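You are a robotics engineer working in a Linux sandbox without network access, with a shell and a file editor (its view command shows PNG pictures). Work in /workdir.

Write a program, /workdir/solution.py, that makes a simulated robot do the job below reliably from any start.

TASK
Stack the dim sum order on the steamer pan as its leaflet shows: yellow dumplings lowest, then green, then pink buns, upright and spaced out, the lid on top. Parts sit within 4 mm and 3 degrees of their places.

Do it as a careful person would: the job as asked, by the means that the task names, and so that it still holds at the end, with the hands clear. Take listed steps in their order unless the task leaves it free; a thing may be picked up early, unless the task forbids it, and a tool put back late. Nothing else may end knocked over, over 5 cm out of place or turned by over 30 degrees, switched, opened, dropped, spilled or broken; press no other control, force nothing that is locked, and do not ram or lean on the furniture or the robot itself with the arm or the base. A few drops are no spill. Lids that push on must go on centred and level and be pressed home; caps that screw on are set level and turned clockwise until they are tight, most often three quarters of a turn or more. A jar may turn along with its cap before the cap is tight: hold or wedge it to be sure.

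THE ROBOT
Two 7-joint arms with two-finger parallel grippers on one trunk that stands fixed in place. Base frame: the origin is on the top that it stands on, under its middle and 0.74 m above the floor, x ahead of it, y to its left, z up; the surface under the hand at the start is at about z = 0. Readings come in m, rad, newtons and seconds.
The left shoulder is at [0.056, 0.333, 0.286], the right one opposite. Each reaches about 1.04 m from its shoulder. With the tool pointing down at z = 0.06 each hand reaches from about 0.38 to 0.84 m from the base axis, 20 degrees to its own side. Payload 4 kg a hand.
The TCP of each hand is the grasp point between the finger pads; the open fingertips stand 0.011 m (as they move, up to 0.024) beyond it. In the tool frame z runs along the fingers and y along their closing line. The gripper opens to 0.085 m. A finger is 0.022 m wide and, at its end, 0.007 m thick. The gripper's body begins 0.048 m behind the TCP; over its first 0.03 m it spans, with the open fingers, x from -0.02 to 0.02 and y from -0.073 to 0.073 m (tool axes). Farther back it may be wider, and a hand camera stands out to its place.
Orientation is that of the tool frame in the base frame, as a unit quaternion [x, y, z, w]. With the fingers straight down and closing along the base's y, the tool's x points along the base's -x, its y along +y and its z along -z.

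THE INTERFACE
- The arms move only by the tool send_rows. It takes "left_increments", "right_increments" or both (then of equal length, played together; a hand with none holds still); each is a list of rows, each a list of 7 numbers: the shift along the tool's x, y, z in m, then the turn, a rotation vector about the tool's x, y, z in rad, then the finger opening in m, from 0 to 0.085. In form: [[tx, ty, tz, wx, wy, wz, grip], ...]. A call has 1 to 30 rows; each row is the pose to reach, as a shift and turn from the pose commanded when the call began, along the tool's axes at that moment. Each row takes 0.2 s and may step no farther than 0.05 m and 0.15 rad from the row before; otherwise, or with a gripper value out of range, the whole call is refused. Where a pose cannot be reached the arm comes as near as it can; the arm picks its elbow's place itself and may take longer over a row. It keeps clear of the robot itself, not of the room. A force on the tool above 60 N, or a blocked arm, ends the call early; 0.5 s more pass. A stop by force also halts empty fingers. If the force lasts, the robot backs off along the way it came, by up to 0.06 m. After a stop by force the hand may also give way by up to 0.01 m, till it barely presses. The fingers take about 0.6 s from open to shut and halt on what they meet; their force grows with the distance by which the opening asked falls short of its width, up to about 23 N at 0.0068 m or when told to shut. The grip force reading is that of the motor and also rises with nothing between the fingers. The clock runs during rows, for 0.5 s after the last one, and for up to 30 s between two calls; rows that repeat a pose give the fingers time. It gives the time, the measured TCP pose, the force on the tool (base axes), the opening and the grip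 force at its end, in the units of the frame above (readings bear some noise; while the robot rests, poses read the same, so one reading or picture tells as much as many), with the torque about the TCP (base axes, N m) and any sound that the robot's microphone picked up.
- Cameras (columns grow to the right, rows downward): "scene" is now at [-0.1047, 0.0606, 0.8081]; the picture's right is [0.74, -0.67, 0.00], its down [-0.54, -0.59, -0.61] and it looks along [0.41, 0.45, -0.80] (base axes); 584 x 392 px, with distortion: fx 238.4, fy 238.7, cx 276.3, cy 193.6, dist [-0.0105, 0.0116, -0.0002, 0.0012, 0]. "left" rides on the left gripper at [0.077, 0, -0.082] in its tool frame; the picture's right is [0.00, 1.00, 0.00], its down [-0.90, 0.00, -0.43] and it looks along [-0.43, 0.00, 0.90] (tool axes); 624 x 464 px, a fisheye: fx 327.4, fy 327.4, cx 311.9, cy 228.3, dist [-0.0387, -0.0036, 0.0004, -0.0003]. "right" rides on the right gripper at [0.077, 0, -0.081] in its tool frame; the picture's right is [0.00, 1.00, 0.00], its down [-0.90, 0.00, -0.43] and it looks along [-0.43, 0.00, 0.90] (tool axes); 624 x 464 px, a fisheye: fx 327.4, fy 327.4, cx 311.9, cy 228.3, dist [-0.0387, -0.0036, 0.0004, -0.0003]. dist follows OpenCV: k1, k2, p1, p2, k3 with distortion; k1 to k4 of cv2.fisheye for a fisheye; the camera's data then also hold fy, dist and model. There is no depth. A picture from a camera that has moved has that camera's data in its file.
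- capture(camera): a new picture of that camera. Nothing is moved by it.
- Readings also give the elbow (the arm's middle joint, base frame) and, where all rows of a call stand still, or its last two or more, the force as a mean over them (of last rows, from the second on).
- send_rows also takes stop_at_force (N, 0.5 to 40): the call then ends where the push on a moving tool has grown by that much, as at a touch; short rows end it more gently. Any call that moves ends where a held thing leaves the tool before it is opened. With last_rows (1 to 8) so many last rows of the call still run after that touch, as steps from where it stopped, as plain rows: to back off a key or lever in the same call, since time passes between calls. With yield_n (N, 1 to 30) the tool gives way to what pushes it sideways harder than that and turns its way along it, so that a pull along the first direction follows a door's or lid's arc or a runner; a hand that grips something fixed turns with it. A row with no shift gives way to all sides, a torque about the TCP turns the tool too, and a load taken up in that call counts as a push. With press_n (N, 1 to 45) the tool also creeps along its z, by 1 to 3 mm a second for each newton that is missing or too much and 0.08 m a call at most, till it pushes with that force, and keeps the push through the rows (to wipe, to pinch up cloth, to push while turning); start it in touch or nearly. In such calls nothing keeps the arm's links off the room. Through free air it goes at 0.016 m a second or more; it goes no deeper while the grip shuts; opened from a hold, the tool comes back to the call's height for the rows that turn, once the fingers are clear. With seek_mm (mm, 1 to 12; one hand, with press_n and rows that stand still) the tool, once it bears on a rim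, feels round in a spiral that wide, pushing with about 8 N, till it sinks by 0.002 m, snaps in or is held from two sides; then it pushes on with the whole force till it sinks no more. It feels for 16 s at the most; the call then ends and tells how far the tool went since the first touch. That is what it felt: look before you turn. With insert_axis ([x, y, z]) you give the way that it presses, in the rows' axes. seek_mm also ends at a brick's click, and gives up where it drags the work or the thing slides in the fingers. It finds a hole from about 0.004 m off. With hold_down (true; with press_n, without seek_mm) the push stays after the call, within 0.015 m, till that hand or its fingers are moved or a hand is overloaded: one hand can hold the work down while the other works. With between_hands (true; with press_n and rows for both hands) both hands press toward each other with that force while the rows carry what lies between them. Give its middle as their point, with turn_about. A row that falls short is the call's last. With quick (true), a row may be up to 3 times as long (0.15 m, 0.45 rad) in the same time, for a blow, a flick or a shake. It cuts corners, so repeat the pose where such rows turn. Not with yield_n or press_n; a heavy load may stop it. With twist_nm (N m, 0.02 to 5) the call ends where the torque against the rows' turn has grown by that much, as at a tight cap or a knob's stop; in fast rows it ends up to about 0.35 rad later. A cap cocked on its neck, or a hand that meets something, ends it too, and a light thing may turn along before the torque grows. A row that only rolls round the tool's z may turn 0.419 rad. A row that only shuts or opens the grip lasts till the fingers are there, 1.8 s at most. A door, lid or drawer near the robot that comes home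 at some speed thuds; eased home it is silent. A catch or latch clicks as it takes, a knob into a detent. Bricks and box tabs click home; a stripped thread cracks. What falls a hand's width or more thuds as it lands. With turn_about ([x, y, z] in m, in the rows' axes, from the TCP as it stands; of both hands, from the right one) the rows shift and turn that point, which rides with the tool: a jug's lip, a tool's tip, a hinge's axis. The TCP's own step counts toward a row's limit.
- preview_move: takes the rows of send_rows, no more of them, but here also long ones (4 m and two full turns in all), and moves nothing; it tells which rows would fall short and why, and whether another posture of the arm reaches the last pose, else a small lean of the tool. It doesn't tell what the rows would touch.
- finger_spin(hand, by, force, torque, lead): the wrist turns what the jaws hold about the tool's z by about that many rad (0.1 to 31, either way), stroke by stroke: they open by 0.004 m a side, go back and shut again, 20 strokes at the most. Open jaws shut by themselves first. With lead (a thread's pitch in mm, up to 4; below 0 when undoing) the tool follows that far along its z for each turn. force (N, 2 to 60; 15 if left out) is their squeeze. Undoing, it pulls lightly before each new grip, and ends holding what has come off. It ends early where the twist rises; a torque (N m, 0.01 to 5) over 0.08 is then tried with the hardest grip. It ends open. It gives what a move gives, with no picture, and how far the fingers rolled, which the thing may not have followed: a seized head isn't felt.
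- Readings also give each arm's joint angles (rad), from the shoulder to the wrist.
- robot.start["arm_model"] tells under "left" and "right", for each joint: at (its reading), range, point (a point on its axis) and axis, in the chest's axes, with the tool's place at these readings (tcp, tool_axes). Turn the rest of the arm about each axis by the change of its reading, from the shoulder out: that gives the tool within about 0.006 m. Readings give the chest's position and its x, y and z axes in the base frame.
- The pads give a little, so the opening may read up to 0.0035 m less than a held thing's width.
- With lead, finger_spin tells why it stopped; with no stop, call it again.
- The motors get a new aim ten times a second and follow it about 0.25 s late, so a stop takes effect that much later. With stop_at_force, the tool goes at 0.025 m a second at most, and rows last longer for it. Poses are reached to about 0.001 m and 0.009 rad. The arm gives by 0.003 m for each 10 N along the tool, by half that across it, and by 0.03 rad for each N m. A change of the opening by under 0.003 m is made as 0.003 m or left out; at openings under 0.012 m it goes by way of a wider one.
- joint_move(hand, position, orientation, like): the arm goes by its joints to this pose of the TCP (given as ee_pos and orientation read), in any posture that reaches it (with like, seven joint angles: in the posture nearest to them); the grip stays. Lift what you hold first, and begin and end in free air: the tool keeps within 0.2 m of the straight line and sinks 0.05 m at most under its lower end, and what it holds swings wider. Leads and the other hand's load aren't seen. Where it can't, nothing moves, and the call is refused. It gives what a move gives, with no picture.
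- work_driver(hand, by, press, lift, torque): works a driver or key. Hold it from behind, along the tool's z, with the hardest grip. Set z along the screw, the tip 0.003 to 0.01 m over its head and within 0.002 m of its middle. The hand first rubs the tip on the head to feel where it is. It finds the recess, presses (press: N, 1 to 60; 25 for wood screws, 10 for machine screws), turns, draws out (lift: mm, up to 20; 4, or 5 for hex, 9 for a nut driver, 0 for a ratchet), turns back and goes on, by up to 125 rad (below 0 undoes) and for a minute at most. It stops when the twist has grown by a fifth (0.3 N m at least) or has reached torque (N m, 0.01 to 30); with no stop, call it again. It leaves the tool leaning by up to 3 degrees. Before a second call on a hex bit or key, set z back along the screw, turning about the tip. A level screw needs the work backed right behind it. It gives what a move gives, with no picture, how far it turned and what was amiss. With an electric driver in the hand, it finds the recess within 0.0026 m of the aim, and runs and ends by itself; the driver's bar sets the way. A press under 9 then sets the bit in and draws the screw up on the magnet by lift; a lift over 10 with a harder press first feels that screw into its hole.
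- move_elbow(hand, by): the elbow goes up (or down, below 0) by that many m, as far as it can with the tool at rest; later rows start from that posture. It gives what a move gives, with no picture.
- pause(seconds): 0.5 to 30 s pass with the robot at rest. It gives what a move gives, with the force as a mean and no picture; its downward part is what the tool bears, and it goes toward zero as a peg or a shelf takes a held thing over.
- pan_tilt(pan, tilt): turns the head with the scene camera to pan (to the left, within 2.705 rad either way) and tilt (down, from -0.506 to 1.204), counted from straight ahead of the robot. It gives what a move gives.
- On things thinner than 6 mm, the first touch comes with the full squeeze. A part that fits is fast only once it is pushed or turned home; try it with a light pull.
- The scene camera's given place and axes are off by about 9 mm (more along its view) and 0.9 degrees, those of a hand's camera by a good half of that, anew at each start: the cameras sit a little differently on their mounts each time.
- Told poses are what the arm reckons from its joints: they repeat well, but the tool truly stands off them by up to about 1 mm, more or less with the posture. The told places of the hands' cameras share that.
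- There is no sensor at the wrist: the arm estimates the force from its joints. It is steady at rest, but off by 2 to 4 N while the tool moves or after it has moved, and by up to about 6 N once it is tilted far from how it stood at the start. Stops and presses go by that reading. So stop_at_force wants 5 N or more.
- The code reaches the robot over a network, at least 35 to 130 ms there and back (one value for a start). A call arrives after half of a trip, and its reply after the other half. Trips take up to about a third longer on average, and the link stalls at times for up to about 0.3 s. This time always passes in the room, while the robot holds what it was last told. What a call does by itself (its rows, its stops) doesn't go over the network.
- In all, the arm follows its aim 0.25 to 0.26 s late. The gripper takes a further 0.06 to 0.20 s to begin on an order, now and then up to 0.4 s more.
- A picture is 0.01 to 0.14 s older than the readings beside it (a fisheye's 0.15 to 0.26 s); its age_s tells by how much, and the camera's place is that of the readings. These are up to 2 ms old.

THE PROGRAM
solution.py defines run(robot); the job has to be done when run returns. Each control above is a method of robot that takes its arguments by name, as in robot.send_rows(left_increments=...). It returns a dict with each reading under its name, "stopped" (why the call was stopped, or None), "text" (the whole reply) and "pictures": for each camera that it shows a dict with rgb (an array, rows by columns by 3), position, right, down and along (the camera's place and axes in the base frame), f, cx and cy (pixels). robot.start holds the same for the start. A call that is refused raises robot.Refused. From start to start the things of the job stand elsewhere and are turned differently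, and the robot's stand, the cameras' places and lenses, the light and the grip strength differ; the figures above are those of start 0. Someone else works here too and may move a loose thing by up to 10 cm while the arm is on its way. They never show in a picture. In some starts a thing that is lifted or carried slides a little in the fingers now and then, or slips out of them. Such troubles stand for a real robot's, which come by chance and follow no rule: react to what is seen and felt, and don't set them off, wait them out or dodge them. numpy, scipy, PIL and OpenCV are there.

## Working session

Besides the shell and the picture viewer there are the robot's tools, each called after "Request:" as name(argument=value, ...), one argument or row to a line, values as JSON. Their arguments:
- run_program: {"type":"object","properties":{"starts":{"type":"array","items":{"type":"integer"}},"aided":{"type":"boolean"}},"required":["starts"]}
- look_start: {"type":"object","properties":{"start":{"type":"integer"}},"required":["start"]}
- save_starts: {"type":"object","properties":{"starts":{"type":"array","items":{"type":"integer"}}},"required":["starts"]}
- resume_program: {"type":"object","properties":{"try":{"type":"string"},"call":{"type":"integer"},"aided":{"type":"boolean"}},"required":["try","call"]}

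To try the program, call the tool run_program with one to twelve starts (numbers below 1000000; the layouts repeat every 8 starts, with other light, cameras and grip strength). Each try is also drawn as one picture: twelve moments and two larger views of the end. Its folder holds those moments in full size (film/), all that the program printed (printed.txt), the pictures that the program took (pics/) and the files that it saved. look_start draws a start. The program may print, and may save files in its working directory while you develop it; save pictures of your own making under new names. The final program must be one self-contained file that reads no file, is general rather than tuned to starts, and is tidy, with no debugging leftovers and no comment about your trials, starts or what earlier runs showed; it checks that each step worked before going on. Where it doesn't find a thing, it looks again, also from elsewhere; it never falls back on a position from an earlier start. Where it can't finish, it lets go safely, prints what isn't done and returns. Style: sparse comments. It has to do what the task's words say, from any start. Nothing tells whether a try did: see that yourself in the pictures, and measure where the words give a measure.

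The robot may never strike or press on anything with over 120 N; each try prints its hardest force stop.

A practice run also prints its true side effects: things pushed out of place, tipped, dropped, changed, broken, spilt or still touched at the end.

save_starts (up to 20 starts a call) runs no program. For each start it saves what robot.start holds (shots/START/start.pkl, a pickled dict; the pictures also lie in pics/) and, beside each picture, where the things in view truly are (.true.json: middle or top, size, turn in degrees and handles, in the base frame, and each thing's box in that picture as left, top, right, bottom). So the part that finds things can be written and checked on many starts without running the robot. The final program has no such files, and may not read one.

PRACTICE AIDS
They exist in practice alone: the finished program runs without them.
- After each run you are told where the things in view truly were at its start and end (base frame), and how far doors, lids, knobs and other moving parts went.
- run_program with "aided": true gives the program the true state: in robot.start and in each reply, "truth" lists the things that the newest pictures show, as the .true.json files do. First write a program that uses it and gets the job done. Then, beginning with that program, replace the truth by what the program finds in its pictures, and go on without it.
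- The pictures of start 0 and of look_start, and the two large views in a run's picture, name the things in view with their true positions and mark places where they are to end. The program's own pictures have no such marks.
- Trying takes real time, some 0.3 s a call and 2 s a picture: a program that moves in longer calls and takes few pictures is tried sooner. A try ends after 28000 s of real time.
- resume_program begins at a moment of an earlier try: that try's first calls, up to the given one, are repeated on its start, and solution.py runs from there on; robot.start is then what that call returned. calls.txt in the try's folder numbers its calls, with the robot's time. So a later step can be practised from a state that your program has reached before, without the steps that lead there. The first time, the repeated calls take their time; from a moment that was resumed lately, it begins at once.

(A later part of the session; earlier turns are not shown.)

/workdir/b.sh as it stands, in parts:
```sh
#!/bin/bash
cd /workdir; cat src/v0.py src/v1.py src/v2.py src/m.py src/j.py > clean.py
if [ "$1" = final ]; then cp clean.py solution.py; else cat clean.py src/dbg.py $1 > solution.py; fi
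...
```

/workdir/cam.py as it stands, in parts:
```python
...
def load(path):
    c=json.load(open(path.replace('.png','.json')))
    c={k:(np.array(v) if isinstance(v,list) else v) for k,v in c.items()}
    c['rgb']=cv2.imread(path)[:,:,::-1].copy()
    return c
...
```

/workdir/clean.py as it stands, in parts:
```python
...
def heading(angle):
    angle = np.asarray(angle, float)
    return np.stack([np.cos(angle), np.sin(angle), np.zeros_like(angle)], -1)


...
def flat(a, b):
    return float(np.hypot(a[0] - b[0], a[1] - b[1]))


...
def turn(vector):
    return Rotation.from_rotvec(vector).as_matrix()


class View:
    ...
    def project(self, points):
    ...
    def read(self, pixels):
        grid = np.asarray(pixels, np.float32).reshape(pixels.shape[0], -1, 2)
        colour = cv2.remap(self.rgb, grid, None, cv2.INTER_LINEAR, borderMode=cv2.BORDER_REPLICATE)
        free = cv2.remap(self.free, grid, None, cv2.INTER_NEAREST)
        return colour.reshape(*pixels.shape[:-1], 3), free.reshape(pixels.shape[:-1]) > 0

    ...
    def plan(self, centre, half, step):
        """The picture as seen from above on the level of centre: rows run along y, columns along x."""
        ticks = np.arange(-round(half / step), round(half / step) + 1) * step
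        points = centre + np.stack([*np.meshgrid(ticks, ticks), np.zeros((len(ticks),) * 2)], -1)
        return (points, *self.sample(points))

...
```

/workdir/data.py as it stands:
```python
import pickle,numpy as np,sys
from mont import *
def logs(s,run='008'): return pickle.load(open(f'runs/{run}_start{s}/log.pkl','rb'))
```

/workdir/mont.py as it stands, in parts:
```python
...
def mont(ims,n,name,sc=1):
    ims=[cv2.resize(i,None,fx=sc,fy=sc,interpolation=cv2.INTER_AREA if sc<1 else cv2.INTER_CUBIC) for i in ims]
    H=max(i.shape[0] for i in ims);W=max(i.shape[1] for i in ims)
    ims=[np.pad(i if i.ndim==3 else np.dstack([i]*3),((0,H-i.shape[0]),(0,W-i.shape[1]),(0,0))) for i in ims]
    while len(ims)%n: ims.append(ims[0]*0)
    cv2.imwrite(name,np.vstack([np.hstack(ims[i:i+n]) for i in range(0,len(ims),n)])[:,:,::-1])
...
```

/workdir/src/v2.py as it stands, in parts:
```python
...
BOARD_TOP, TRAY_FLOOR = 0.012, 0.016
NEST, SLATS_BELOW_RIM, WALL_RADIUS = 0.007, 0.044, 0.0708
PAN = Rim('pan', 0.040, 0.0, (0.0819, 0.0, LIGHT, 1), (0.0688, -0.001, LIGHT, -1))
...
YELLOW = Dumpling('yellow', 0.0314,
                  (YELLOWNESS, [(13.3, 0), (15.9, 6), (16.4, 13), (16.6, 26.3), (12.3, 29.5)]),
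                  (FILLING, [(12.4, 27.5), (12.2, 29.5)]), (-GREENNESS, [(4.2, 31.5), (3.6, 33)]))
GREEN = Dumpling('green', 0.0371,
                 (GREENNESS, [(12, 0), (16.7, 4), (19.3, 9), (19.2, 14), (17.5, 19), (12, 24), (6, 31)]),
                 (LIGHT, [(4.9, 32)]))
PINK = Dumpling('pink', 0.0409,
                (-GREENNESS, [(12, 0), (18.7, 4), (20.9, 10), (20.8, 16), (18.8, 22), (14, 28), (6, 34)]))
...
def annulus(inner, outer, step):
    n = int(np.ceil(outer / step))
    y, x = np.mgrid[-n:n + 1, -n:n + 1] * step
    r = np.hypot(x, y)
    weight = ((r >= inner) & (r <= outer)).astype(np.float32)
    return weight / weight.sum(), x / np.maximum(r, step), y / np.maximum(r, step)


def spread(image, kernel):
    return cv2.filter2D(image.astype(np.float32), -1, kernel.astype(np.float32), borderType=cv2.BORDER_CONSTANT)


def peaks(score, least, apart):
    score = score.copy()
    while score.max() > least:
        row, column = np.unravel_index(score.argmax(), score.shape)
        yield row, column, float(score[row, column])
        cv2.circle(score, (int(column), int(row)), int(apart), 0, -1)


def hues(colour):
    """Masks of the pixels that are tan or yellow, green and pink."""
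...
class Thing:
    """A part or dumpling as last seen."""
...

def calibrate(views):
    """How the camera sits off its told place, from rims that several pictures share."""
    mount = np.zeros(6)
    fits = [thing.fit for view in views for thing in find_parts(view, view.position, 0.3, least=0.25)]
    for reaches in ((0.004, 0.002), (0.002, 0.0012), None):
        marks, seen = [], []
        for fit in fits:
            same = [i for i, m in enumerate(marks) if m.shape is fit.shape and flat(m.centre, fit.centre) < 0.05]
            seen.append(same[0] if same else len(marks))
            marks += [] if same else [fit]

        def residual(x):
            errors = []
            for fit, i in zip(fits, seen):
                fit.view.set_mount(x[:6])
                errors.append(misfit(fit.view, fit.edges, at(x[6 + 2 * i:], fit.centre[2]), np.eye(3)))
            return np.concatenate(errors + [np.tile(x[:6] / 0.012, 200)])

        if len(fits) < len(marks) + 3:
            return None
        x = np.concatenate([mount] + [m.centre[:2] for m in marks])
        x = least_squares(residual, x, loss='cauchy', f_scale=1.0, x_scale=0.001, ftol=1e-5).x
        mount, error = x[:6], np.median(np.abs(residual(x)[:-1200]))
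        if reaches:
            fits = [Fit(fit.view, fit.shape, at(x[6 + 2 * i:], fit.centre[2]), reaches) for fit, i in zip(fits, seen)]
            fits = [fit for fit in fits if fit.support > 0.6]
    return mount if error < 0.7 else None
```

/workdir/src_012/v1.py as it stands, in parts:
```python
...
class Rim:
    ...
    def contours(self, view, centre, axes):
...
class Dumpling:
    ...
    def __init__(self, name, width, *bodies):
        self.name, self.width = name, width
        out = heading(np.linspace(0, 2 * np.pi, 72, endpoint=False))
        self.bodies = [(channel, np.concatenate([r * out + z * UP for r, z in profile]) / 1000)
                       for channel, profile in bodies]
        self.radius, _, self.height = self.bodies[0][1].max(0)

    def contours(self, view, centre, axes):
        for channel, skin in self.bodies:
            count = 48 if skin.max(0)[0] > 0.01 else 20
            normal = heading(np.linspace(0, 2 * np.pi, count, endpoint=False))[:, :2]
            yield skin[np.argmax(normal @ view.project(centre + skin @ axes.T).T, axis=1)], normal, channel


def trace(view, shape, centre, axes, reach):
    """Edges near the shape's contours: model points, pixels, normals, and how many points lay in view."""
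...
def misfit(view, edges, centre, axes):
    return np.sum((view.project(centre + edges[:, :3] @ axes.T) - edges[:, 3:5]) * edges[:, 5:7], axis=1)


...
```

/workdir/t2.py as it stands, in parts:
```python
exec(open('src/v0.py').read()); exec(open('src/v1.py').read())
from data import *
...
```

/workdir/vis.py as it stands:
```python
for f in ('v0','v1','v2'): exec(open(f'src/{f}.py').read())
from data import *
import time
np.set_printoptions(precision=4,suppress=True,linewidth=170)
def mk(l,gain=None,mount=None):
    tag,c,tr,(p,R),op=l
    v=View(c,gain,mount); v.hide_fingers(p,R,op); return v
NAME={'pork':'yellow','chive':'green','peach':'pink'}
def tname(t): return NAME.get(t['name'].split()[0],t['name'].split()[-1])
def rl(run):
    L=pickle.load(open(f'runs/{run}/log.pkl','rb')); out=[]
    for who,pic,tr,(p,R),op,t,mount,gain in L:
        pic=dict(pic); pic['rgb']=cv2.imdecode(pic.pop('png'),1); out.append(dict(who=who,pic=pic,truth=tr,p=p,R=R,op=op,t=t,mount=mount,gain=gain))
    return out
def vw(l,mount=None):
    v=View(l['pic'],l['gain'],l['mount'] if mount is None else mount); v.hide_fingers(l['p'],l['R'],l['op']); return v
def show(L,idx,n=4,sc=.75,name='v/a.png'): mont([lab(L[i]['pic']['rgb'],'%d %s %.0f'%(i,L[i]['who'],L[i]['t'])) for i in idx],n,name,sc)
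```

```bash
cd /workdir && cat > t24.py <<'E'
exec(open('vis.py').read())
import glob
C=[]
for d in sorted(glob.glob('runs/027_*'))+['runs/012_start10']:
    L=rl(d[5:]); G={}
    for l in L:
        for u in l['truth'] or []:
            if tname(u) in('yellow','green','pink') and u['tilt']>8 and l['who'].startswith('look') and l['mount'] is not None:
                v=vw(l); c=np.array(u['centre']); px=v.project(c)
                if np.linalg.norm(c-v.position)<.36 and 40<px[0]<584 and 40<px[1]<424 and v.free[int(px[1]),int(px[0])]: G.setdefault((tname(u),*np.round(c*250).astype(int).tolist()),[]).append((l,u))
    C+=[(d[5:],k,g) for k,g in G.items() if len(g)>1]
pickle.dump(C,open('v/tipped.pkl','wb')); ims=[]
for d,k,g in C:
    g=sorted(g,key=lambda x:np.linalg.norm(np.array(x[1]['centre'])-x[0]['pic']['position']))[:3]; print(d,k,len(g),g[0][1])
    for l,u in (g*2)[:3]:
        x,y=vw(l).project(np.array(u['centre'])).astype(int); im=cv2.copyMakeBorder(l['pic']['rgb'],60,60,60,60,0)[y:y+120,x:x+120]; ims.append(lab(cv2.resize(im,(180,180)),'t%d'%u['tilt']))
mont(ims,6,'v/a.png',1)
E
python3 t24.py
```

```text
027_start10 ('yellow', 150, 104, 18) 3 {'name': 'pork dumpling', 'centre': [0.599, 0.418, 0.072], 'size': [0.033, 0.031, 0.028], 'yaw': -142.0, 'tilt': 92, 'foot_top_z': [0.049, 0.095]}
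027_start10 ('pink', 134, 181, 8) 3 {'name': 'peach bun', 'centre': [0.534, 0.723, 0.033], 'size': [0.043, 0.041, 0.035], 'yaw': 152.0, 'tilt': 128, 'foot_top_z': [0.003, 0.063]}
027_start10 ('green', 172, 167, 8) 3 {'name': 'chive dumpling', 'centre': [0.687, 0.667, 0.031], 'size': [0.039, 0.037, 0.031], 'yaw': 143.0, 'tilt': 137, 'foot_top_z': [0.001, 0.06]}
027_start10 ('yellow', 173, 128, 7) 3 {'name': 'pork dumpling', 'centre': [0.692, 0.513, 0.027], 'size': [0.033, 0.031, 0.028], 'yaw': 125.0, 'tilt': 92, 'foot_top_z': [0.006, 0.048]}
027_start47 ('green', 117, 2, 20) 3 {'name': 'chive dumpling', 'centre': [0.468, 0.006, 0.078], 'size': [0.039, 0.037, 0.031], 'yaw': 83.0, 'tilt': 55, 'foot_top_z': [0.049, 0.106]}
027_start8 ('yellow', 167, 192, 8) 3 {'name': 'pork dumpling', 'centre': [0.669, 0.77, 0.031], 'size': [0.033, 0.031, 0.028], 'yaw': -96.0, 'tilt': 92, 'foot_top_z': [0.008, 0.054]}
012_start10 ('yellow', 144, 103, 18) 2 {'name': 'pork dumpling', 'centre': [0.575, 0.412, 0.072], 'size': [0.033, 0.031, 0.028], 'yaw': -144.0, 'tilt': 93, 'foot_top_z': [0.049, 0.095]}
```

View /workdir/v/a.png

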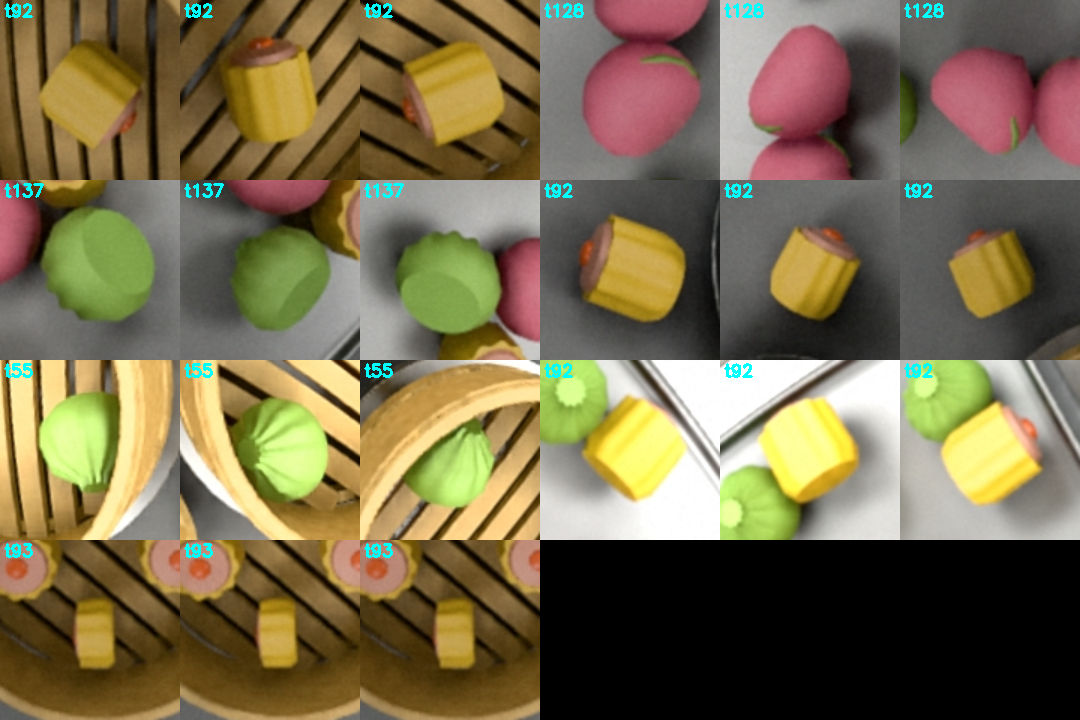

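```bash
cd /workdir && python3 - <<'E'
v=open('src/v2.py').read()
v=v.replace("0.007, 0.044, 0.0708","0.007, 0.044, 0.0701")
v=v.replace('''def calibrate(views):''','''def spot_fallen(view, kind, around, half, step=0.002):
    """Rough middles, on the level of around, of round patches of this dumpling's colour, best first."""
    points, colour, free = view.plan(around, half, step)
    hue = colour @ kind.bodies[0][0] / (colour.max(2) + 30)
    disc, ring = annulus(0, 0.013, step)[0], annulus(0.022, 0.028, step)[0]
    inner, outer = (spread(hue * free, k) / np.maximum(spread(free, k), 0.3) for k in (disc, ring))
    score = (inner - outer) * (spread(hues(colour)[kind.name] & free, disc) > 0.5) * (inner > 0.13 * (kind is YELLOW))
    return [points[i, j] for i, j, _ in peaks(cv2.GaussianBlur(score, (0, 0), 1), 0.05, 0.028 / step)]


def fit_fallen(views, kind, middle, axes, reaches):
    """Fits a dumpling's middle and axes to several pictures; gives the share of its contours that they show, too."""
    def moved(x):
        turned = axes @ turn([x[3] / 20, x[4] / 20, 0])
        return middle + x[:3] / 1000 - kind.middle * turned[:, 2], turned

    def residual(x):
        foot, turned = moved(x)
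        return np.concatenate([misfit(view, edges, foot, turned) for view, edges in zip(views, found)] + [0.05 * x])

    for reach in reaches:
        found, visible, _ = zip(*(trace(view, kind, *moved(np.zeros(5)), reach) for view in views))
        x = least_squares(residual, np.zeros(5), loss='cauchy', f_scale=400 * reach, xtol=1e-2, ftol=1e-3).x
        score = np.exp(-residual(x)[:-5] ** 2 / 1.5).sum() / max(sum(count[0] for count in visible), 30 * len(views))
        middle, axes = middle + x[:3] / 1000, moved(x)[1]
    return score, middle, axes


def find_fallen(views, kind, guess):
    """The dumpling near guess, however it lies, from pictures of several sides; None if they show none."""
    planes = [(0.02 * np.eye(3), guess)]
    for view in views:
        for spot in sorted(spot_fallen(view, kind, guess, 0.06), key=lambda spot: flat(spot, guess))[:1]:
            ray = (spot - view.position) / np.linalg.norm(spot - view.position)
            planes += [(np.eye(3) - np.outer(ray, ray), spot)] if flat(spot, guess) < 0.025 else []
    middle = np.linalg.solve(sum(m for m, _ in planes), sum(m @ point for m, point in planes))
    leans = [np.zeros(3)] + [tilt * way for tilt in (0.8, 1.6, 2.4) for way in heading(np.arange(8) * np.pi / 4)]
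    fits = sorted((fit_fallen(views, kind, middle, turn(lean), (0.007, 0.003)) for lean in leans), key=lambda f: -f[0])
    score, middle, axes = max((fit_fallen(views, kind, *fit[1:], (0.003, 0.002, 0.0015)) for fit in fits[:6]),
                              key=lambda fit: fit[0] + 0.05 * (fit[2][2, 2] > 0.97))
    return Thing(kind, middle - kind.middle * axes[:, 2], axes=axes, fit=score) if score > 0.2 else None


def calibrate(views):''')
open('src/v2.py','w').write(v)
v=open('src/v1.py').read()
v=v.replace("        self.radius, _, self.height = self.bodies[0][1].max(0)\n","        self.skin = self.bodies[0][1]\n        self.radius, _, self.height = self.skin.max(0)\n        self.middle = 0.45 * self.height\n")
open('src/v1.py','w').write(v)
E
cat > t25.py <<'E'
exec(open('vis.py').read())
K={'yellow':YELLOW,'green':GREEN,'pink':PINK}; ims=[]
for d,k,g in pickle.load(open('v/tipped.pkl','rb'))[:6]:
    kind=K[k[0]]; far=max(g,key=lambda x:np.linalg.norm(np.array(x[1]['centre'])-x[0]['pic']['position']))
    g=sorted(g,key=lambda x:np.linalg.norm(np.array(x[1]['centre'])-x[0]['pic']['position']))[:3]; u=g[0][1]; c=np.array(u['centre'])
    sp=spot_fallen(vw(far[0]),kind,c,.25); real=[np.array(w['centre']) for w in far[0]['truth'] if tname(w)==k[0]]
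    V=[vw(l) for l,_ in g]; t=time.time(); f=find_fallen(V,kind,c+[.004,-.004,.008]); a=f.axes[:,2]
    print(k[0],u['tilt'],'est tilt %.0f score %.2f'%(np.degrees(np.arccos(a[2])),f.fit),((f.centre+a*u['size'][2]/2-c)*1e3).round(1),'low %.1f'%((f.centre+kind.skin@f.axes.T)[:,2].min()*1e3),'%.1fs'%(time.time()-t),'spots',[round(min(flat(s,r) for r in real)*1e3) for s in sp])
    for v in V:
        x,y=v.project(c).astype(int); im=cv2.resize(cv2.copyMakeBorder(v.picture['rgb'],60,60,60,60,0)[y:y+120,x:x+120],(180,180))
        for loc,n,ch in kind.contours(v,f.centre,f.axes):
            for p in (v.project(f.centre+loc@f.axes.T)-[x-60,y-60]+.5)*1.5: cv2.circle(im,tuple(p.astype(int)),1,(0,0,255),-1)
        ims.append(im)
mont(ims,6,'v/a.png',1)
E
python3 t25.py
```

```text
yellow 92 est tilt 90 score 0.72 [-1.5 -3.  -7.1] low 48.3 0.9s spots [132, 14, 52, 21, 88, 77, 59, 84, 76, 83, 87, 68, 188, 58, 38]
pink 128 est tilt 129 score 0.60 [-1.8  0.3 -0.4] low 15.1 0.9s spots [1, 4, 4]
green 137 est tilt 145 score 0.68 [-0.2 -1.6  1.8] low 16.7 0.8s spots [3, 4, 6]
yellow 92 est tilt 94 score 1.35 [ 0.  -0.9  1.3] low 10.8 1.0s spots [4, 29, 78, 90, 135, 96, 132, 115, 108, 138, 102, 132, 128]
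green 55 est tilt 38 score 0.60 [-1.2 -1.5  0.3] low 58.7 0.8s spots [4]
yellow 92 est tilt 122 score 0.64 [ 1.8  1.  -0.7] low 9.7 1.0s spots [8]
```

View /workdir/v/a.png

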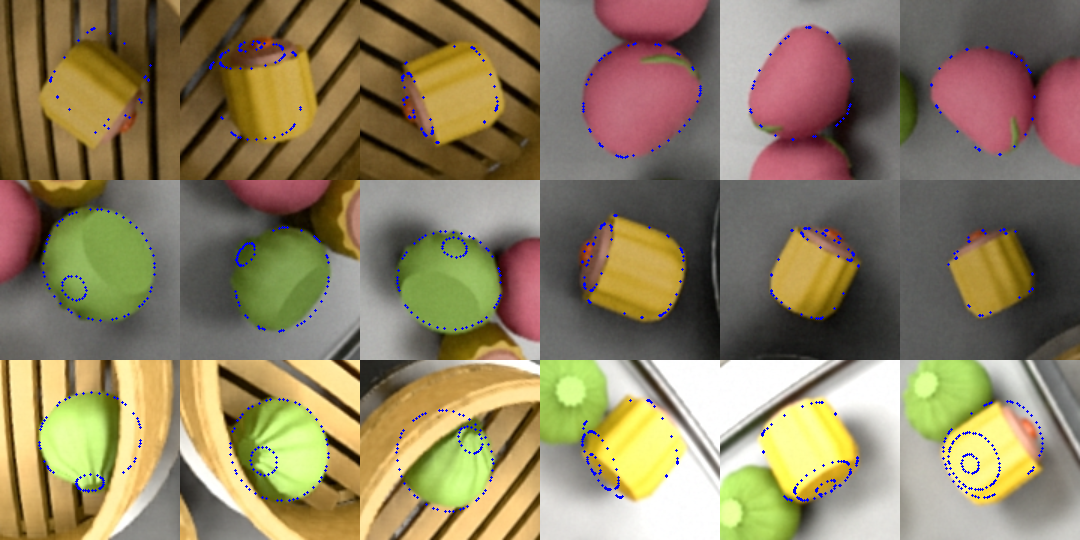

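```bash
cd /workdir && ls && wc -l src/*.py && cat b.sh && cat src/v0.py
```

```text
__pycache__
b.sh
cam.py
clean.py
data.py
e1.py
e10.py
e11.py
e12.py
e13.py
e14.py
e15.py
e16.py
e17.py
e2.py
e3.py
e4.py
e5.py
e6.py
e7.py
e8.py
e9.py
ev.py
lib0.py
lib1.py
mk.sh
mont.py
mounts.pkl
pics
runs
shots
solution.py
src
src_012
start0
t1.py
t10.py
t11.py
t12.py
t13.py
t14.py
t15.py
t16.py
t17.py
t18.py
t19.py
t2.py
t20.py
t21.py
t22.py
t23.py
t24.py
t25.py
t3.py
t4.py
t5.py
t6.py
t7.py
t8.py
t9.py
v
vis.py
   72 src/dbg.py
  577 src/j.py
  207 src/m.py
  132 src/v0.py
  101 src/v1.py
  254 src/v2.py
 1343 total
#!/bin/bash
cd /workdir; cat src/v0.py src/v1.py src/v2.py src/m.py src/j.py > clean.py
if [ "$1" = final ]; then cp clean.py solution.py; else cat clean.py src/dbg.py $1 > solution.py; fi
python3 -m py_compile solution.py && python3 -m pyflakes clean.py 2>/dev/null
import cv2
import numpy as np
from scipy.ndimage import gaussian_filter1d, map_coordinates
from scipy.optimize import least_squares
from scipy.spatial.transform import Rotation

UP = np.array([0.0, 0.0, 1.0])


def wrap(angle, period=2 * np.pi):
    return (angle + period / 2) % period - period / 2


def heading(angle):
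    angle = np.asarray(angle, float)
    return np.stack([np.cos(angle), np.sin(angle), np.zeros_like(angle)], -1)


def bearing(vector):
    return float(np.arctan2(vector[1], vector[0]))


def flat(a, b):
    return float(np.hypot(a[0] - b[0], a[1] - b[1]))


def at(point, z):
    return np.array([point[0], point[1], z], float)


def turn(vector):
    return Rotation.from_rotvec(vector).as_matrix()


class View:
    """A picture, with its camera's model and the part of it that the gripper leaves free."""

    def __init__(self, picture, gain=None, mount=None):
        self.picture = picture
        rgb = np.asarray(picture['rgb'], np.float32)
        self.gain = self.grey_balance(rgb) if gain is None else gain
        self.rgb = np.minimum(rgb * self.gain, 255 * self.gain.min()).astype(np.float32)
        self.fisheye = picture.get('model') == 'fisheye'
        self.dist = np.array([*picture.get('dist', []), 0, 0, 0, 0, 0], float)
        self.focal = np.array([picture['f'], picture.get('fy', picture['f'])])
        self.middle = np.array([picture['cx'], picture['cy']])
        self.free = np.ones(rgb.shape[:2], np.uint8)
        if self.fisheye:
            v, u = np.indices(self.free.shape)
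            self.free[np.hypot(u - self.middle[0], v - self.middle[1]) > 0.97 * self.focal[0]] = 0
        self.set_mount(np.zeros(6) if mount is None else mount)

    @staticmethod
    def grey_balance(rgb):
        pixels = cv2.blur(rgb, (5, 5))[::4, ::4].reshape(-1, 3)
        pixels = pixels[(pixels.min(1) > 45) & (pixels.max(1) < 240)]
        gain = np.ones(3, np.float32)
        for spread in (0.3, 0.15, 0.08):
            scaled = pixels * gain
            grey = pixels[np.ptp(scaled, axis=1) < spread * scaled.max(1)]
            if len(grey) > 100:
                gain = np.median(grey.mean(1, keepdims=True) / grey, axis=0)
        return gain.astype(np.float32)

    def set_mount(self, mount):
        axes = np.column_stack([self.picture[k] for k in ('right', 'down', 'along')])
        self.position = np.asarray(self.picture['position']) + axes @ mount[:3]
        self.axes = axes @ turn(mount[3:])

    def project(self, points):
        x, y, z = np.moveaxis((points - self.position) @ self.axes, -1, 0)
        k = self.dist
        if self.fisheye:
            r = np.hypot(x, y) + 1e-12
            t = np.minimum(np.arctan2(r, z), 1.5)
            s = t * np.polyval([k[3], k[2], k[1], k[0], 1], t * t) / r
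            u, v = x * s, y * s
        else:
            x, y = x / np.maximum(z, 1e-3), y / np.maximum(z, 1e-3)
            q = np.minimum(x * x + y * y, 4)
            s = np.polyval([k[4], k[1], k[0], 1], q)
            u = x * s + 2 * k[2] * x * y + k[3] * (q + 2 * x * x)
            v = y * s + 2 * k[3] * x * y + k[2] * (q + 2 * y * y)
        return np.stack([u, v], -1) * self.focal + self.middle

    def rays(self, pixels):
        m = (np.asarray(pixels, float) - self.middle) / self.focal
        r = np.linalg.norm(m, axis=-1, keepdims=True) + 1e-12
        k = self.dist
        terms = [k[3], k[2], k[1], k[0], 1] if self.fisheye else [k[4], k[1], k[0], 1]
        t = r
        for _ in range(6):
            t = r / np.polyval(terms, t * t)
        t = t if self.fisheye else np.arctan(t)
        return np.concatenate([m / r * np.sin(t), np.cos(t)], -1) @ self.axes.T

    def on_plane(self, pixels, z):
        ray = self.rays(pixels)
        return self.position + ray * (z - self.position[2]) / np.minimum(ray[..., 2:], -1e-3)

    def read(self, pixels):
        grid = np.asarray(pixels, np.float32).reshape(pixels.shape[0], -1, 2)
        colour = cv2.remap(self.rgb, grid, None, cv2.INTER_LINEAR, borderMode=cv2.BORDER_REPLICATE)
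        free = cv2.remap(self.free, grid, None, cv2.INTER_NEAREST)
        return colour.reshape(*pixels.shape[:-1], 3), free.reshape(pixels.shape[:-1]) > 0

    def sample(self, points):
        return self.read(self.project(points))

    def plan(self, centre, half, step):
        """The picture as seen from above on the level of centre: rows run along y, columns along x."""
        ticks = np.arange(-round(half / step), round(half / step) + 1) * step
        points = centre + np.stack([*np.meshgrid(ticks, ticks), np.zeros((len(ticks),) * 2)], -1)
        return (points, *self.sample(points))

    def hide_fingers(self, position, axes, opening):
        gap = opening / 2
        tip = 0.025 - 0.012 * (opening / 0.085) ** 2
        for side in (1, -1):
            for sections in (((tip, gap, gap + 0.008, 0.012), (tip - 0.04, gap, gap + 0.015, 0.013)),
                             ((tip - 0.04, gap, gap + 0.02, 0.015), (-0.055, gap / 2, 0.05 + gap / 2, 0.02))):
                corners = [[x, side * y, z] for z, inner, outer, width in sections
                           for x in (-width, width) for y in np.linspace(inner, outer, 4)]
                pixels = self.project(position + np.array(corners) @ axes.T).astype(np.int32)
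                cv2.fillConvexPoly(self.free, cv2.convexHull(pixels), 0)
        self.free = cv2.erode(self.free, np.ones((7, 7), np.uint8))

    def hide_part(self, part):
        ring = (part.shape.radius + 0.002) * heading(np.linspace(0, 2 * np.pi, 48))
        local = np.concatenate([ring, ring - part.shape.below * UP])
        pixels = self.project(part.centre + local @ part.axes.T).astype(np.int32)
        cv2.fillConvexPoly(self.free, cv2.convexHull(pixels), 0)
```

```bash
cd /workdir && cat src/v1.py
```

```text
# Weights of red, green and blue that fall across an edge, from the thing to what is behind it.
LIGHT = np.array([0.5, 0.5, 0.0])
BAMBOO = np.array([[1.0, 0.0, -0.75], LIGHT])
YELLOWNESS = np.array([0.3, 0.3, -1.0])
GREENNESS = np.array([-0.625, 1.0, -0.375])
FILLING = np.array([0.2, -0.9, 0.8])


class Rim:
    """A round part that reaches below and above its rim, with the rim's edges (radius, rise, channel, sign)."""

    def __init__(self, name, below, above, *circles):
        self.name, self.below, self.above, self.circles = name, below, above, circles
        self.radius = circles[0][0]

    def contours(self, view, centre, axes):
        out = heading(np.linspace(0, 2 * np.pi, 120, endpoint=False))
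        for radius, rise, channel, sign in self.circles:
            local = radius * out + rise * UP
            points = centre + local @ axes.T
            tangent = view.project(points + 1e-3 * np.cross(UP, out) @ axes.T) - view.project(points)
            yield local, sign * tangent[:, ::-1] * [-1, 1] / np.linalg.norm(tangent, axis=1, keepdims=True), channel


class Dumpling:
    """A round body of this least width: its outline, then its top marks, each a channel and a profile (r, z in mm)."""

    def __init__(self, name, width, *bodies):
        self.name, self.width = name, width
        out = heading(np.linspace(0, 2 * np.pi, 72, endpoint=False))
        self.bodies = [(channel, np.concatenate([r * out + z * UP for r, z in profile]) / 1000)
                       for channel, profile in bodies]
        self.skin = self.bodies[0][1]
        self.radius, _, self.height = self.skin.max(0)
        self.middle = 0.45 * self.height

    def contours(self, view, centre, axes):
        for channel, skin in self.bodies:
            count = 48 if skin.max(0)[0] > 0.01 else 20
            normal = heading(np.linspace(0, 2 * np.pi, count, endpoint=False))[:, :2]
            yield skin[np.argmax(normal @ view.project(centre + skin @ axes.T).T, axis=1)], normal, channel


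def trace(view, shape, centre, axes, reach):
    """Edges near the shape's contours: model points, pixels, normals, and how many points lay in view."""
    found, visible, total = [], [], 0
    for index, (local, normal, channel) in enumerate(shape.contours(view, centre, axes)):
        points = centre + local @ axes.T
        pixels = view.project(points)
        span = np.maximum(reach * view.focal[0] / np.linalg.norm(points - view.position, axis=1), 2.0)
        steps = np.arange(-np.ceil(span.max()) - 3, np.ceil(span.max()) + 3.1, 0.5)
        colour, free = view.read(pixels[:, None] + steps[:, None] * normal[:, None])
        level = colour.max(2).mean(1, keepdims=True) + 30
        fall = (-2 * gaussian_filter1d(colour @ np.atleast_2d(channel).T, 2.0, axis=1, order=1)).max(2) / level
        near = np.abs(steps) <= span[:, None]
        peak = (fall >= np.roll(fall, 1, 1)) & (fall > np.roll(fall, -1, 1)) & near & free
        score = np.where(peak, np.minimum(fall, 0.06) * (1 - 0.5 * np.abs(steps) / span[:, None]), 0)
        rows, best = np.arange(len(points)), np.clip(score.argmax(1), 1, len(steps) - 2)
        a, b, c = (fall[rows, best + i] for i in (-1, 0, 1))
        offset = steps[best] + 0.25 * (a - c) / np.minimum(a - 2 * b + c, -1e-9)
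        seen = free[:, np.abs(steps) <= 2].all(1)
        good = seen & peak[rows, best] & (b > 0.008)
        found.append(np.column_stack([local, pixels + offset[:, None] * normal, normal, 0 * b + index])[good])
        visible.append(seen.sum())
        total += len(seen)
    return np.concatenate(found), np.array(visible), total


def misfit(view, edges, centre, axes):
    return np.sum((view.project(centre + edges[:, :3] @ axes.T) - edges[:, 3:5]) * edges[:, 5:7], axis=1)


class Fit:
    """The place of a shape in one picture. With loose, its height and lean are found as well."""

    def __init__(self, view, shape, centre, reaches=(0.004, 0.002, 0.0012), axes=np.eye(3), loose=False):
        self.view, self.shape, self.centre, self.axes = view, shape, np.array(centre, float), axes
        self.support = self.marks = self.visible = 0.0
        for reach in reaches:
            self.edges, visible, total = trace(view, shape, self.centre, self.axes, reach)
            if len(self.edges) < 12:
                self.support = self.marks = 0.0
                return
            scale = view.focal[0] / np.linalg.norm(self.centre - view.position)
            start = np.zeros(5 if loose else 2)
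            x = least_squares(self.residual, start, loss='cauchy', f_scale=max(0.5, 0.3 * reach * scale),
                              xtol=1e-3, ftol=1e-4).x
            self.centre, self.axes = self.moved(x)
            close = np.abs(misfit(view, self.edges, self.centre, self.axes)) < max(1.0, 0.0009 * scale)
            self.support, self.visible = close.sum() / visible.sum(), visible.sum() / total
            self.marks = np.sum(close & (self.edges[:, 7] > 0)) / max(visible[1:].sum(), 10)
        self.edges = self.edges[close]

    def moved(self, x):
        x = np.append(x, np.zeros(5 - len(x)))
        return self.centre + x[:3] / 1000, turn([x[3] / 100, x[4] / 100, 0]) @ self.axes

    def residual(self, x):
        return np.append(misfit(self.view, self.edges, *self.moved(x)), 0.1 * x[2:])
```

```bash
cd /workdir && cat src/v2.py
```

```text
# Sizes in m. A part's place is the middle of its rim; a dumpling's is the middle of its foot.
BOARD_TOP, TRAY_FLOOR = 0.012, 0.016
NEST, SLATS_BELOW_RIM, WALL_RADIUS = 0.007, 0.044, 0.0701
PAN = Rim('pan', 0.040, 0.0, (0.0819, 0.0, LIGHT, 1), (0.0688, -0.001, LIGHT, -1))
BASKET = Rim('basket', 0.056, 0.0, (0.0753, -0.0024, BAMBOO, 1), (0.0678, 0.0, LIGHT, -1))
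LID = Rim('lid', 0.0205, 0.040, (0.0765, 0.0, BAMBOO, 1))
YELLOW = Dumpling('yellow', 0.0314,
                  (YELLOWNESS, [(13.3, 0), (15.9, 6), (16.4, 13), (16.6, 26.3), (12.3, 29.5)]),
                  (FILLING, [(12.4, 27.5), (12.2, 29.5)]), (-GREENNESS, [(4.2, 31.5), (3.6, 33)]))
GREEN = Dumpling('green', 0.0371,
                 (GREENNESS, [(12, 0), (16.7, 4), (19.3, 9), (19.2, 14), (17.5, 19), (12, 24), (6, 31)]),
                 (LIGHT, [(4.9, 32)]))
PINK = Dumpling('pink', 0.0409,
                (-GREENNESS, [(12, 0), (18.7, 4), (20.9, 10), (20.8, 16), (18.8, 22), (14, 28), (6, 34)]))
ORDER = ((YELLOW, (45, 135, 225, 315)), (GREEN, (90, 210, 330)), (PINK, (90, 210, 330)))
SLOT_RADIUS = 0.0343
WIDE = (0.012, 0.006, 0.003, 0.0012)


def annulus(inner, outer, step):
    n = int(np.ceil(outer / step))
    y, x = np.mgrid[-n:n + 1, -n:n + 1] * step
    r = np.hypot(x, y)
    weight = ((r >= inner) & (r <= outer)).astype(np.float32)
    return weight / weight.sum(), x / np.maximum(r, step), y / np.maximum(r, step)


def spread(image, kernel):
    return cv2.filter2D(image.astype(np.float32), -1, kernel.astype(np.float32), borderType=cv2.BORDER_CONSTANT)


def peaks(score, least, apart):
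    score = score.copy()
    while score.max() > least:
        row, column = np.unravel_index(score.argmax(), score.shape)
        yield row, column, float(score[row, column])
        cv2.circle(score, (int(column), int(row)), int(apart), 0, -1)


def hues(colour):
    """Masks of the pixels that are tan or yellow, green and pink."""
    r, g, b = np.moveaxis(colour, -1, 0)
    level = colour.max(-1) + 10
    green, warm = colour @ GREENNESS / level, ((r + g) / 2 - b) / level
    is_green = (green > 0.12) & (g > 1.04 * r)
    is_pink = (green < -0.1) & (b > g - 0.02 * level) & (b > 0.3 * r)
    is_tan = (warm > 0.14) & (g > 0.55 * r) & ~is_green & ~is_pink
    return {name: mask & (level > 45) for name, mask in (('yellow', is_tan), ('green', is_green), ('pink', is_pink))}


def roundness(colour, free, step, circles):
    """For each place in a plan, how much of these circles about it shows as an edge: 0 to 1."""
    level = cv2.GaussianBlur(colour.max(2), (0, 0), 3) + 30
    score = 0
    for radius, _, channel, sign in circles:
        image = cv2.GaussianBlur((colour @ np.atleast_2d(channel).mean(0)).astype(np.float32), (0, 0), 1)
        gy, gx = np.gradient(image) / level
        weight = free / (np.hypot(gx, gy) + 0.01)
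        band, x, y = annulus(radius - 0.75 * step, radius + 0.75 * step, step)
        fall = -sign * (spread(gx * weight, band * x) + spread(gy * weight, band * y))
        score = score + fall / np.maximum(spread(free, band), 0.6) / len(circles)
    return score


def spot_rims(view, shape, around, half, least=0.4, step=0.002):
    """Rough places on the level of around where the picture shows this rim, best first."""
    points, colour, free = view.plan(around, half + 0.09, step)
    disc = annulus(0, 0.065, step)[0]
    tan = spread(hues(colour)['yellow'] & free, disc) / np.maximum(spread(free, disc), 0.1)
    score = roundness(colour, free, step, shape.circles) * (tan < 0.35 if shape is PAN else tan > 0.2)
    score *= np.abs(points - around).max(2) <= half
    return [points[i, j] for i, j, _ in peaks(score, least, 0.06 / step)]


def grain(view, centre, axes, periods, angles):
    """Direction and strength of the stripes in a disc, given as periods at angles to that direction."""
    ticks = np.arange(-56, 57) * 0.001
    x, y = np.meshgrid(ticks, ticks)
    colour, free = view.sample(centre + np.stack([x, y, 0 * x], -1) @ axes.T)
    weight = (np.clip(1.5 - 1.5 * (x * x + y * y) / 0.056 ** 2, 0, 1) * free).astype(np.float32)
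    image = np.log(colour @ np.array([0.25, 0.25, 0.5], np.float32) + 20)
    image -= cv2.GaussianBlur(image * weight, (0, 0), 7) / (cv2.GaussianBlur(weight, (0, 0), 7) + 1e-6)
    spectrum = np.abs(np.fft.fftshift(np.fft.fft2(image * weight, (512, 512)))) / max(weight.sum(), 1500)
    directions = np.arange(0, np.pi, 0.002)
    strength = 1
    for period, angle in zip(periods, angles):
        radii = 0.512 / period * np.array([0.96, 1, 1.04])[:, None, None]
        u, v = np.moveaxis(256 + radii * heading(directions + angle)[:, :2], -1, 0)
        strength = strength * np.sqrt(np.abs(map_coordinates(spectrum, [v, u], order=3).max(0)))
    return float(directions[strength.argmax()]), float(strength.max()), float(np.median(strength))


def slats(fit):
    """Direction of a basket's slats, or None where it shows none."""
    angle, peak, usual = grain(fit.view, fit.centre - SLATS_BELOW_RIM * fit.axes[:, 2], fit.axes,
                               (0.016, 0.008), (np.pi / 2, np.pi / 2))
    return bearing(fit.axes @ heading(angle)) if peak > max(0.03, 4 * usual) else None


def handle(fit):
    """Direction of the lid's handle: that line of the weave along which the weave is hidden."""
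    angle, peak, usual = grain(fit.view, fit.centre + 0.008 * fit.axes[:, 2], fit.axes,
                               (0.0147, 0.0147), (np.pi / 4, -np.pi / 4))
    if peak < max(0.008, 2.5 * usual):
        return None

    def weave(direction):
        along, across = heading(direction), heading(direction + np.pi / 2)
        local = (np.linspace(-0.026, 0.026, 53)[:, None, None] * along
                 + np.linspace(-0.0025, 0.0025, 5)[:, None] * across + 0.035 * UP)
        colour, free = fit.view.sample(fit.centre + local @ fit.axes.T)
        image = gaussian_filter1d(np.log(colour.sum(2) + colour[..., 2] + 60), 1.0, axis=0)
        ripple = (image - gaussian_filter1d(image, 5.0, axis=0))[free]
        return np.abs(ripple).mean() if ripple.size else 1.0

    return bearing(fit.axes @ heading(min((angle, angle + np.pi / 2), key=weave)))


def spot_food(view, around, half, step=0.0015):
    """Rough places (kind, foot) of what looks like dumplings on the level of around."""
    points, colour, free = view.plan(around + 0.029 * UP, half, step)
    score = roundness(colour, free, step, [(0.0123, 0, FILLING, 1)])
    found = [(YELLOW, at(points[i, j], around[2])) for i, j, _ in peaks(score, 0.5, 0.02 / step)]
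    points, colour, free = view.plan(around + 0.014 * UP, half, step)
    masks = hues(colour)
    for kind in (YELLOW, GREEN, PINK):
        mask = masks[kind.name] & free
        inside, outside = annulus(0, 0.9 * kind.radius, step)[0], annulus(0.026, 0.031, step)[0]
        score = (spread(mask, inside) / np.maximum(spread(free, inside), 0.6)
                 - spread(mask, outside) / np.maximum(spread(free, outside), 0.3))
        if kind is not YELLOW:
            edge = roundness(colour, free, step, [(kind.radius, 0, kind.bodies[0][0], 1)])
            score = np.maximum(score, edge * (spread(mask, inside) > 0.1))
        found += [(kind, at(points[i, j], around[2]))
                  for i, j, _ in peaks(cv2.GaussianBlur(score, (0, 0), 1), 0.45, 0.027 / step)]
    return found


class Thing:
    """A part or dumpling as last seen."""

    def __init__(self, shape, centre, yaw=0.0, axes=np.eye(3), upright=True, fit=None):
        self.shape, self.centre, self.yaw, self.axes = shape, np.array(centre, float), yaw, axes
        self.upright, self.fit = upright, fit

    def solid(self):
        """The thing as an upright tube: x, y, inner radius, outer radius, top."""
        if isinstance(self.shape, Dumpling):
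            return [*self.centre[:2], -1, self.shape.radius, self.centre[2] + self.shape.height]
        return [*self.centre[:2], -1, self.shape.radius + 0.001, self.centre[2] + self.shape.above]


def measure_part(view, shape, guess, loose=False, axes=np.eye(3), reaches=(0.005, 0.0025, 0.0012), least=0.55):
    fit = Fit(view, shape, guess, reaches, axes, loose)
    if fit.support < least or fit.visible < (0.2 if flat(view.position, guess) < 0.12 else 0.35):
        return None
    yaw = {BASKET: slats, LID: handle}.get(shape, lambda _: 0.0)(fit)
    return None if yaw is None else Thing(shape, fit.centre, yaw, fit.axes, fit=fit)


def find_parts(view, around, half, shapes=(PAN, BASKET, LID), least=0.5):
    """The pan, baskets and lid that stand on the board."""
    found = []
    for shape in shapes:
        for guess in spot_rims(view, shape, at(around, BOARD_TOP + shape.below), half, 0.45):
            thing = measure_part(view, shape, guess, least=least)
            if thing and all(flat(thing.centre, other.centre) > 0.1 for other in found):
                found.append(thing)
    return found


def find_food(view, around, half, guesses=()):
    """The dumplings that stand upright on the level of around."""
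    found = []
    for kind, guess in [*guesses, *spot_food(view, around, half)]:
        fit = Fit(view, kind, guess, (0.005, 0.003, 0.0015))
        good = fit.visible > 0.55 and fit.support > (0.45 if kind is YELLOW else 0.55) and (kind is PINK or fit.marks > 0.5)
        if good and all(flat(fit.centre, other.centre) > 0.02 for other in found):
            found.append(Thing(kind, fit.centre, fit=fit))
    return found


def spot_fallen(view, kind, around, half, step=0.002):
    """Rough middles, on the level of around, of round patches of this dumpling's colour, best first."""
    points, colour, free = view.plan(around, half, step)
    hue = colour @ kind.bodies[0][0] / (colour.max(2) + 30)
    disc, ring = annulus(0, 0.013, step)[0], annulus(0.022, 0.028, step)[0]
    inner, outer = (spread(hue * free, k) / np.maximum(spread(free, k), 0.3) for k in (disc, ring))
    score = (inner - outer) * (spread(hues(colour)[kind.name] & free, disc) > 0.5) * (inner > 0.13 * (kind is YELLOW))
    return [points[i, j] for i, j, _ in peaks(cv2.GaussianBlur(score, (0, 0), 1), 0.05, 0.028 / step)]


def fit_fallen(views, kind, middle, axes, reaches):
    """Fits a dumpling's middle and axes to several pictures; gives the share of its contours that they show, too."""
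    def moved(x):
        turned = axes @ turn([x[3] / 20, x[4] / 20, 0])
        return middle + x[:3] / 1000 - kind.middle * turned[:, 2], turned

    def residual(x):
        foot, turned = moved(x)
        return np.concatenate([misfit(view, edges, foot, turned) for view, edges in zip(views, found)] + [0.05 * x])

    for reach in reaches:
        found, visible, _ = zip(*(trace(view, kind, *moved(np.zeros(5)), reach) for view in views))
        x = least_squares(residual, np.zeros(5), loss='cauchy', f_scale=400 * reach, xtol=1e-2, ftol=1e-3).x
        score = np.exp(-residual(x)[:-5] ** 2 / 1.5).sum() / max(sum(count[0] for count in visible), 30 * len(views))
        middle, axes = middle + x[:3] / 1000, moved(x)[1]
    return score, middle, axes


def find_fallen(views, kind, guess):
    """The dumpling near guess, however it lies, from pictures of several sides; None if they show none."""
    planes = [(0.02 * np.eye(3), guess)]
    for view in views:
        for spot in sorted(spot_fallen(view, kind, guess, 0.06), key=lambda spot: flat(spot, guess))[:1]:
            ray = (spot - view.position) / np.linalg.norm(spot - view.position)
            planes += [(np.eye(3) - np.outer(ray, ray), spot)] if flat(spot, guess) < 0.025 else []
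    middle = np.linalg.solve(sum(m for m, _ in planes), sum(m @ point for m, point in planes))
    leans = [np.zeros(3)] + [tilt * way for tilt in (0.8, 1.6, 2.4) for way in heading(np.arange(8) * np.pi / 4)]
    fits = sorted((fit_fallen(views, kind, middle, turn(lean), (0.007, 0.003)) for lean in leans), key=lambda f: -f[0])
    score, middle, axes = max((fit_fallen(views, kind, *fit[1:], (0.003, 0.002, 0.0015)) for fit in fits[:6]),
                              key=lambda fit: fit[0] + 0.05 * (fit[2][2, 2] > 0.97))
    return Thing(kind, middle - kind.middle * axes[:, 2], axes=axes, fit=score) if score > 0.2 else None


def calibrate(views):
    """How the camera sits off its told place, from rims that several pictures share."""
    mount = np.zeros(6)
    fits = [thing.fit for view in views for thing in find_parts(view, view.position, 0.3, least=0.25)]
    for reaches in ((0.004, 0.002), (0.002, 0.0012), None):
        marks, seen = [], []
        for fit in fits:
            same = [i for i, m in enumerate(marks) if m.shape is fit.shape and flat(m.centre, fit.centre) < 0.05]
            seen.append(same[0] if same else len(marks))
            marks += [] if same else [fit]

        def residual(x):
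            errors = []
            for fit, i in zip(fits, seen):
                fit.view.set_mount(x[:6])
                errors.append(misfit(fit.view, fit.edges, at(x[6 + 2 * i:], fit.centre[2]), np.eye(3)))
            return np.concatenate(errors + [np.tile(x[:6] / 0.012, 200)])

        if len(fits) < len(marks) + 3:
            return None
        x = np.concatenate([mount] + [m.centre[:2] for m in marks])
        x = least_squares(residual, x, loss='cauchy', f_scale=1.0, x_scale=0.001, ftol=1e-5).x
        mount, error = x[:6], np.median(np.abs(residual(x)[:-1200]))
        if reaches:
            fits = [Fit(fit.view, fit.shape, at(x[6 + 2 * i:], fit.centre[2]), reaches) for fit, i in zip(fits, seen)]
            fits = [fit for fit in fits if fit.support > 0.6]
    return mount if error < 0.7 else None
```

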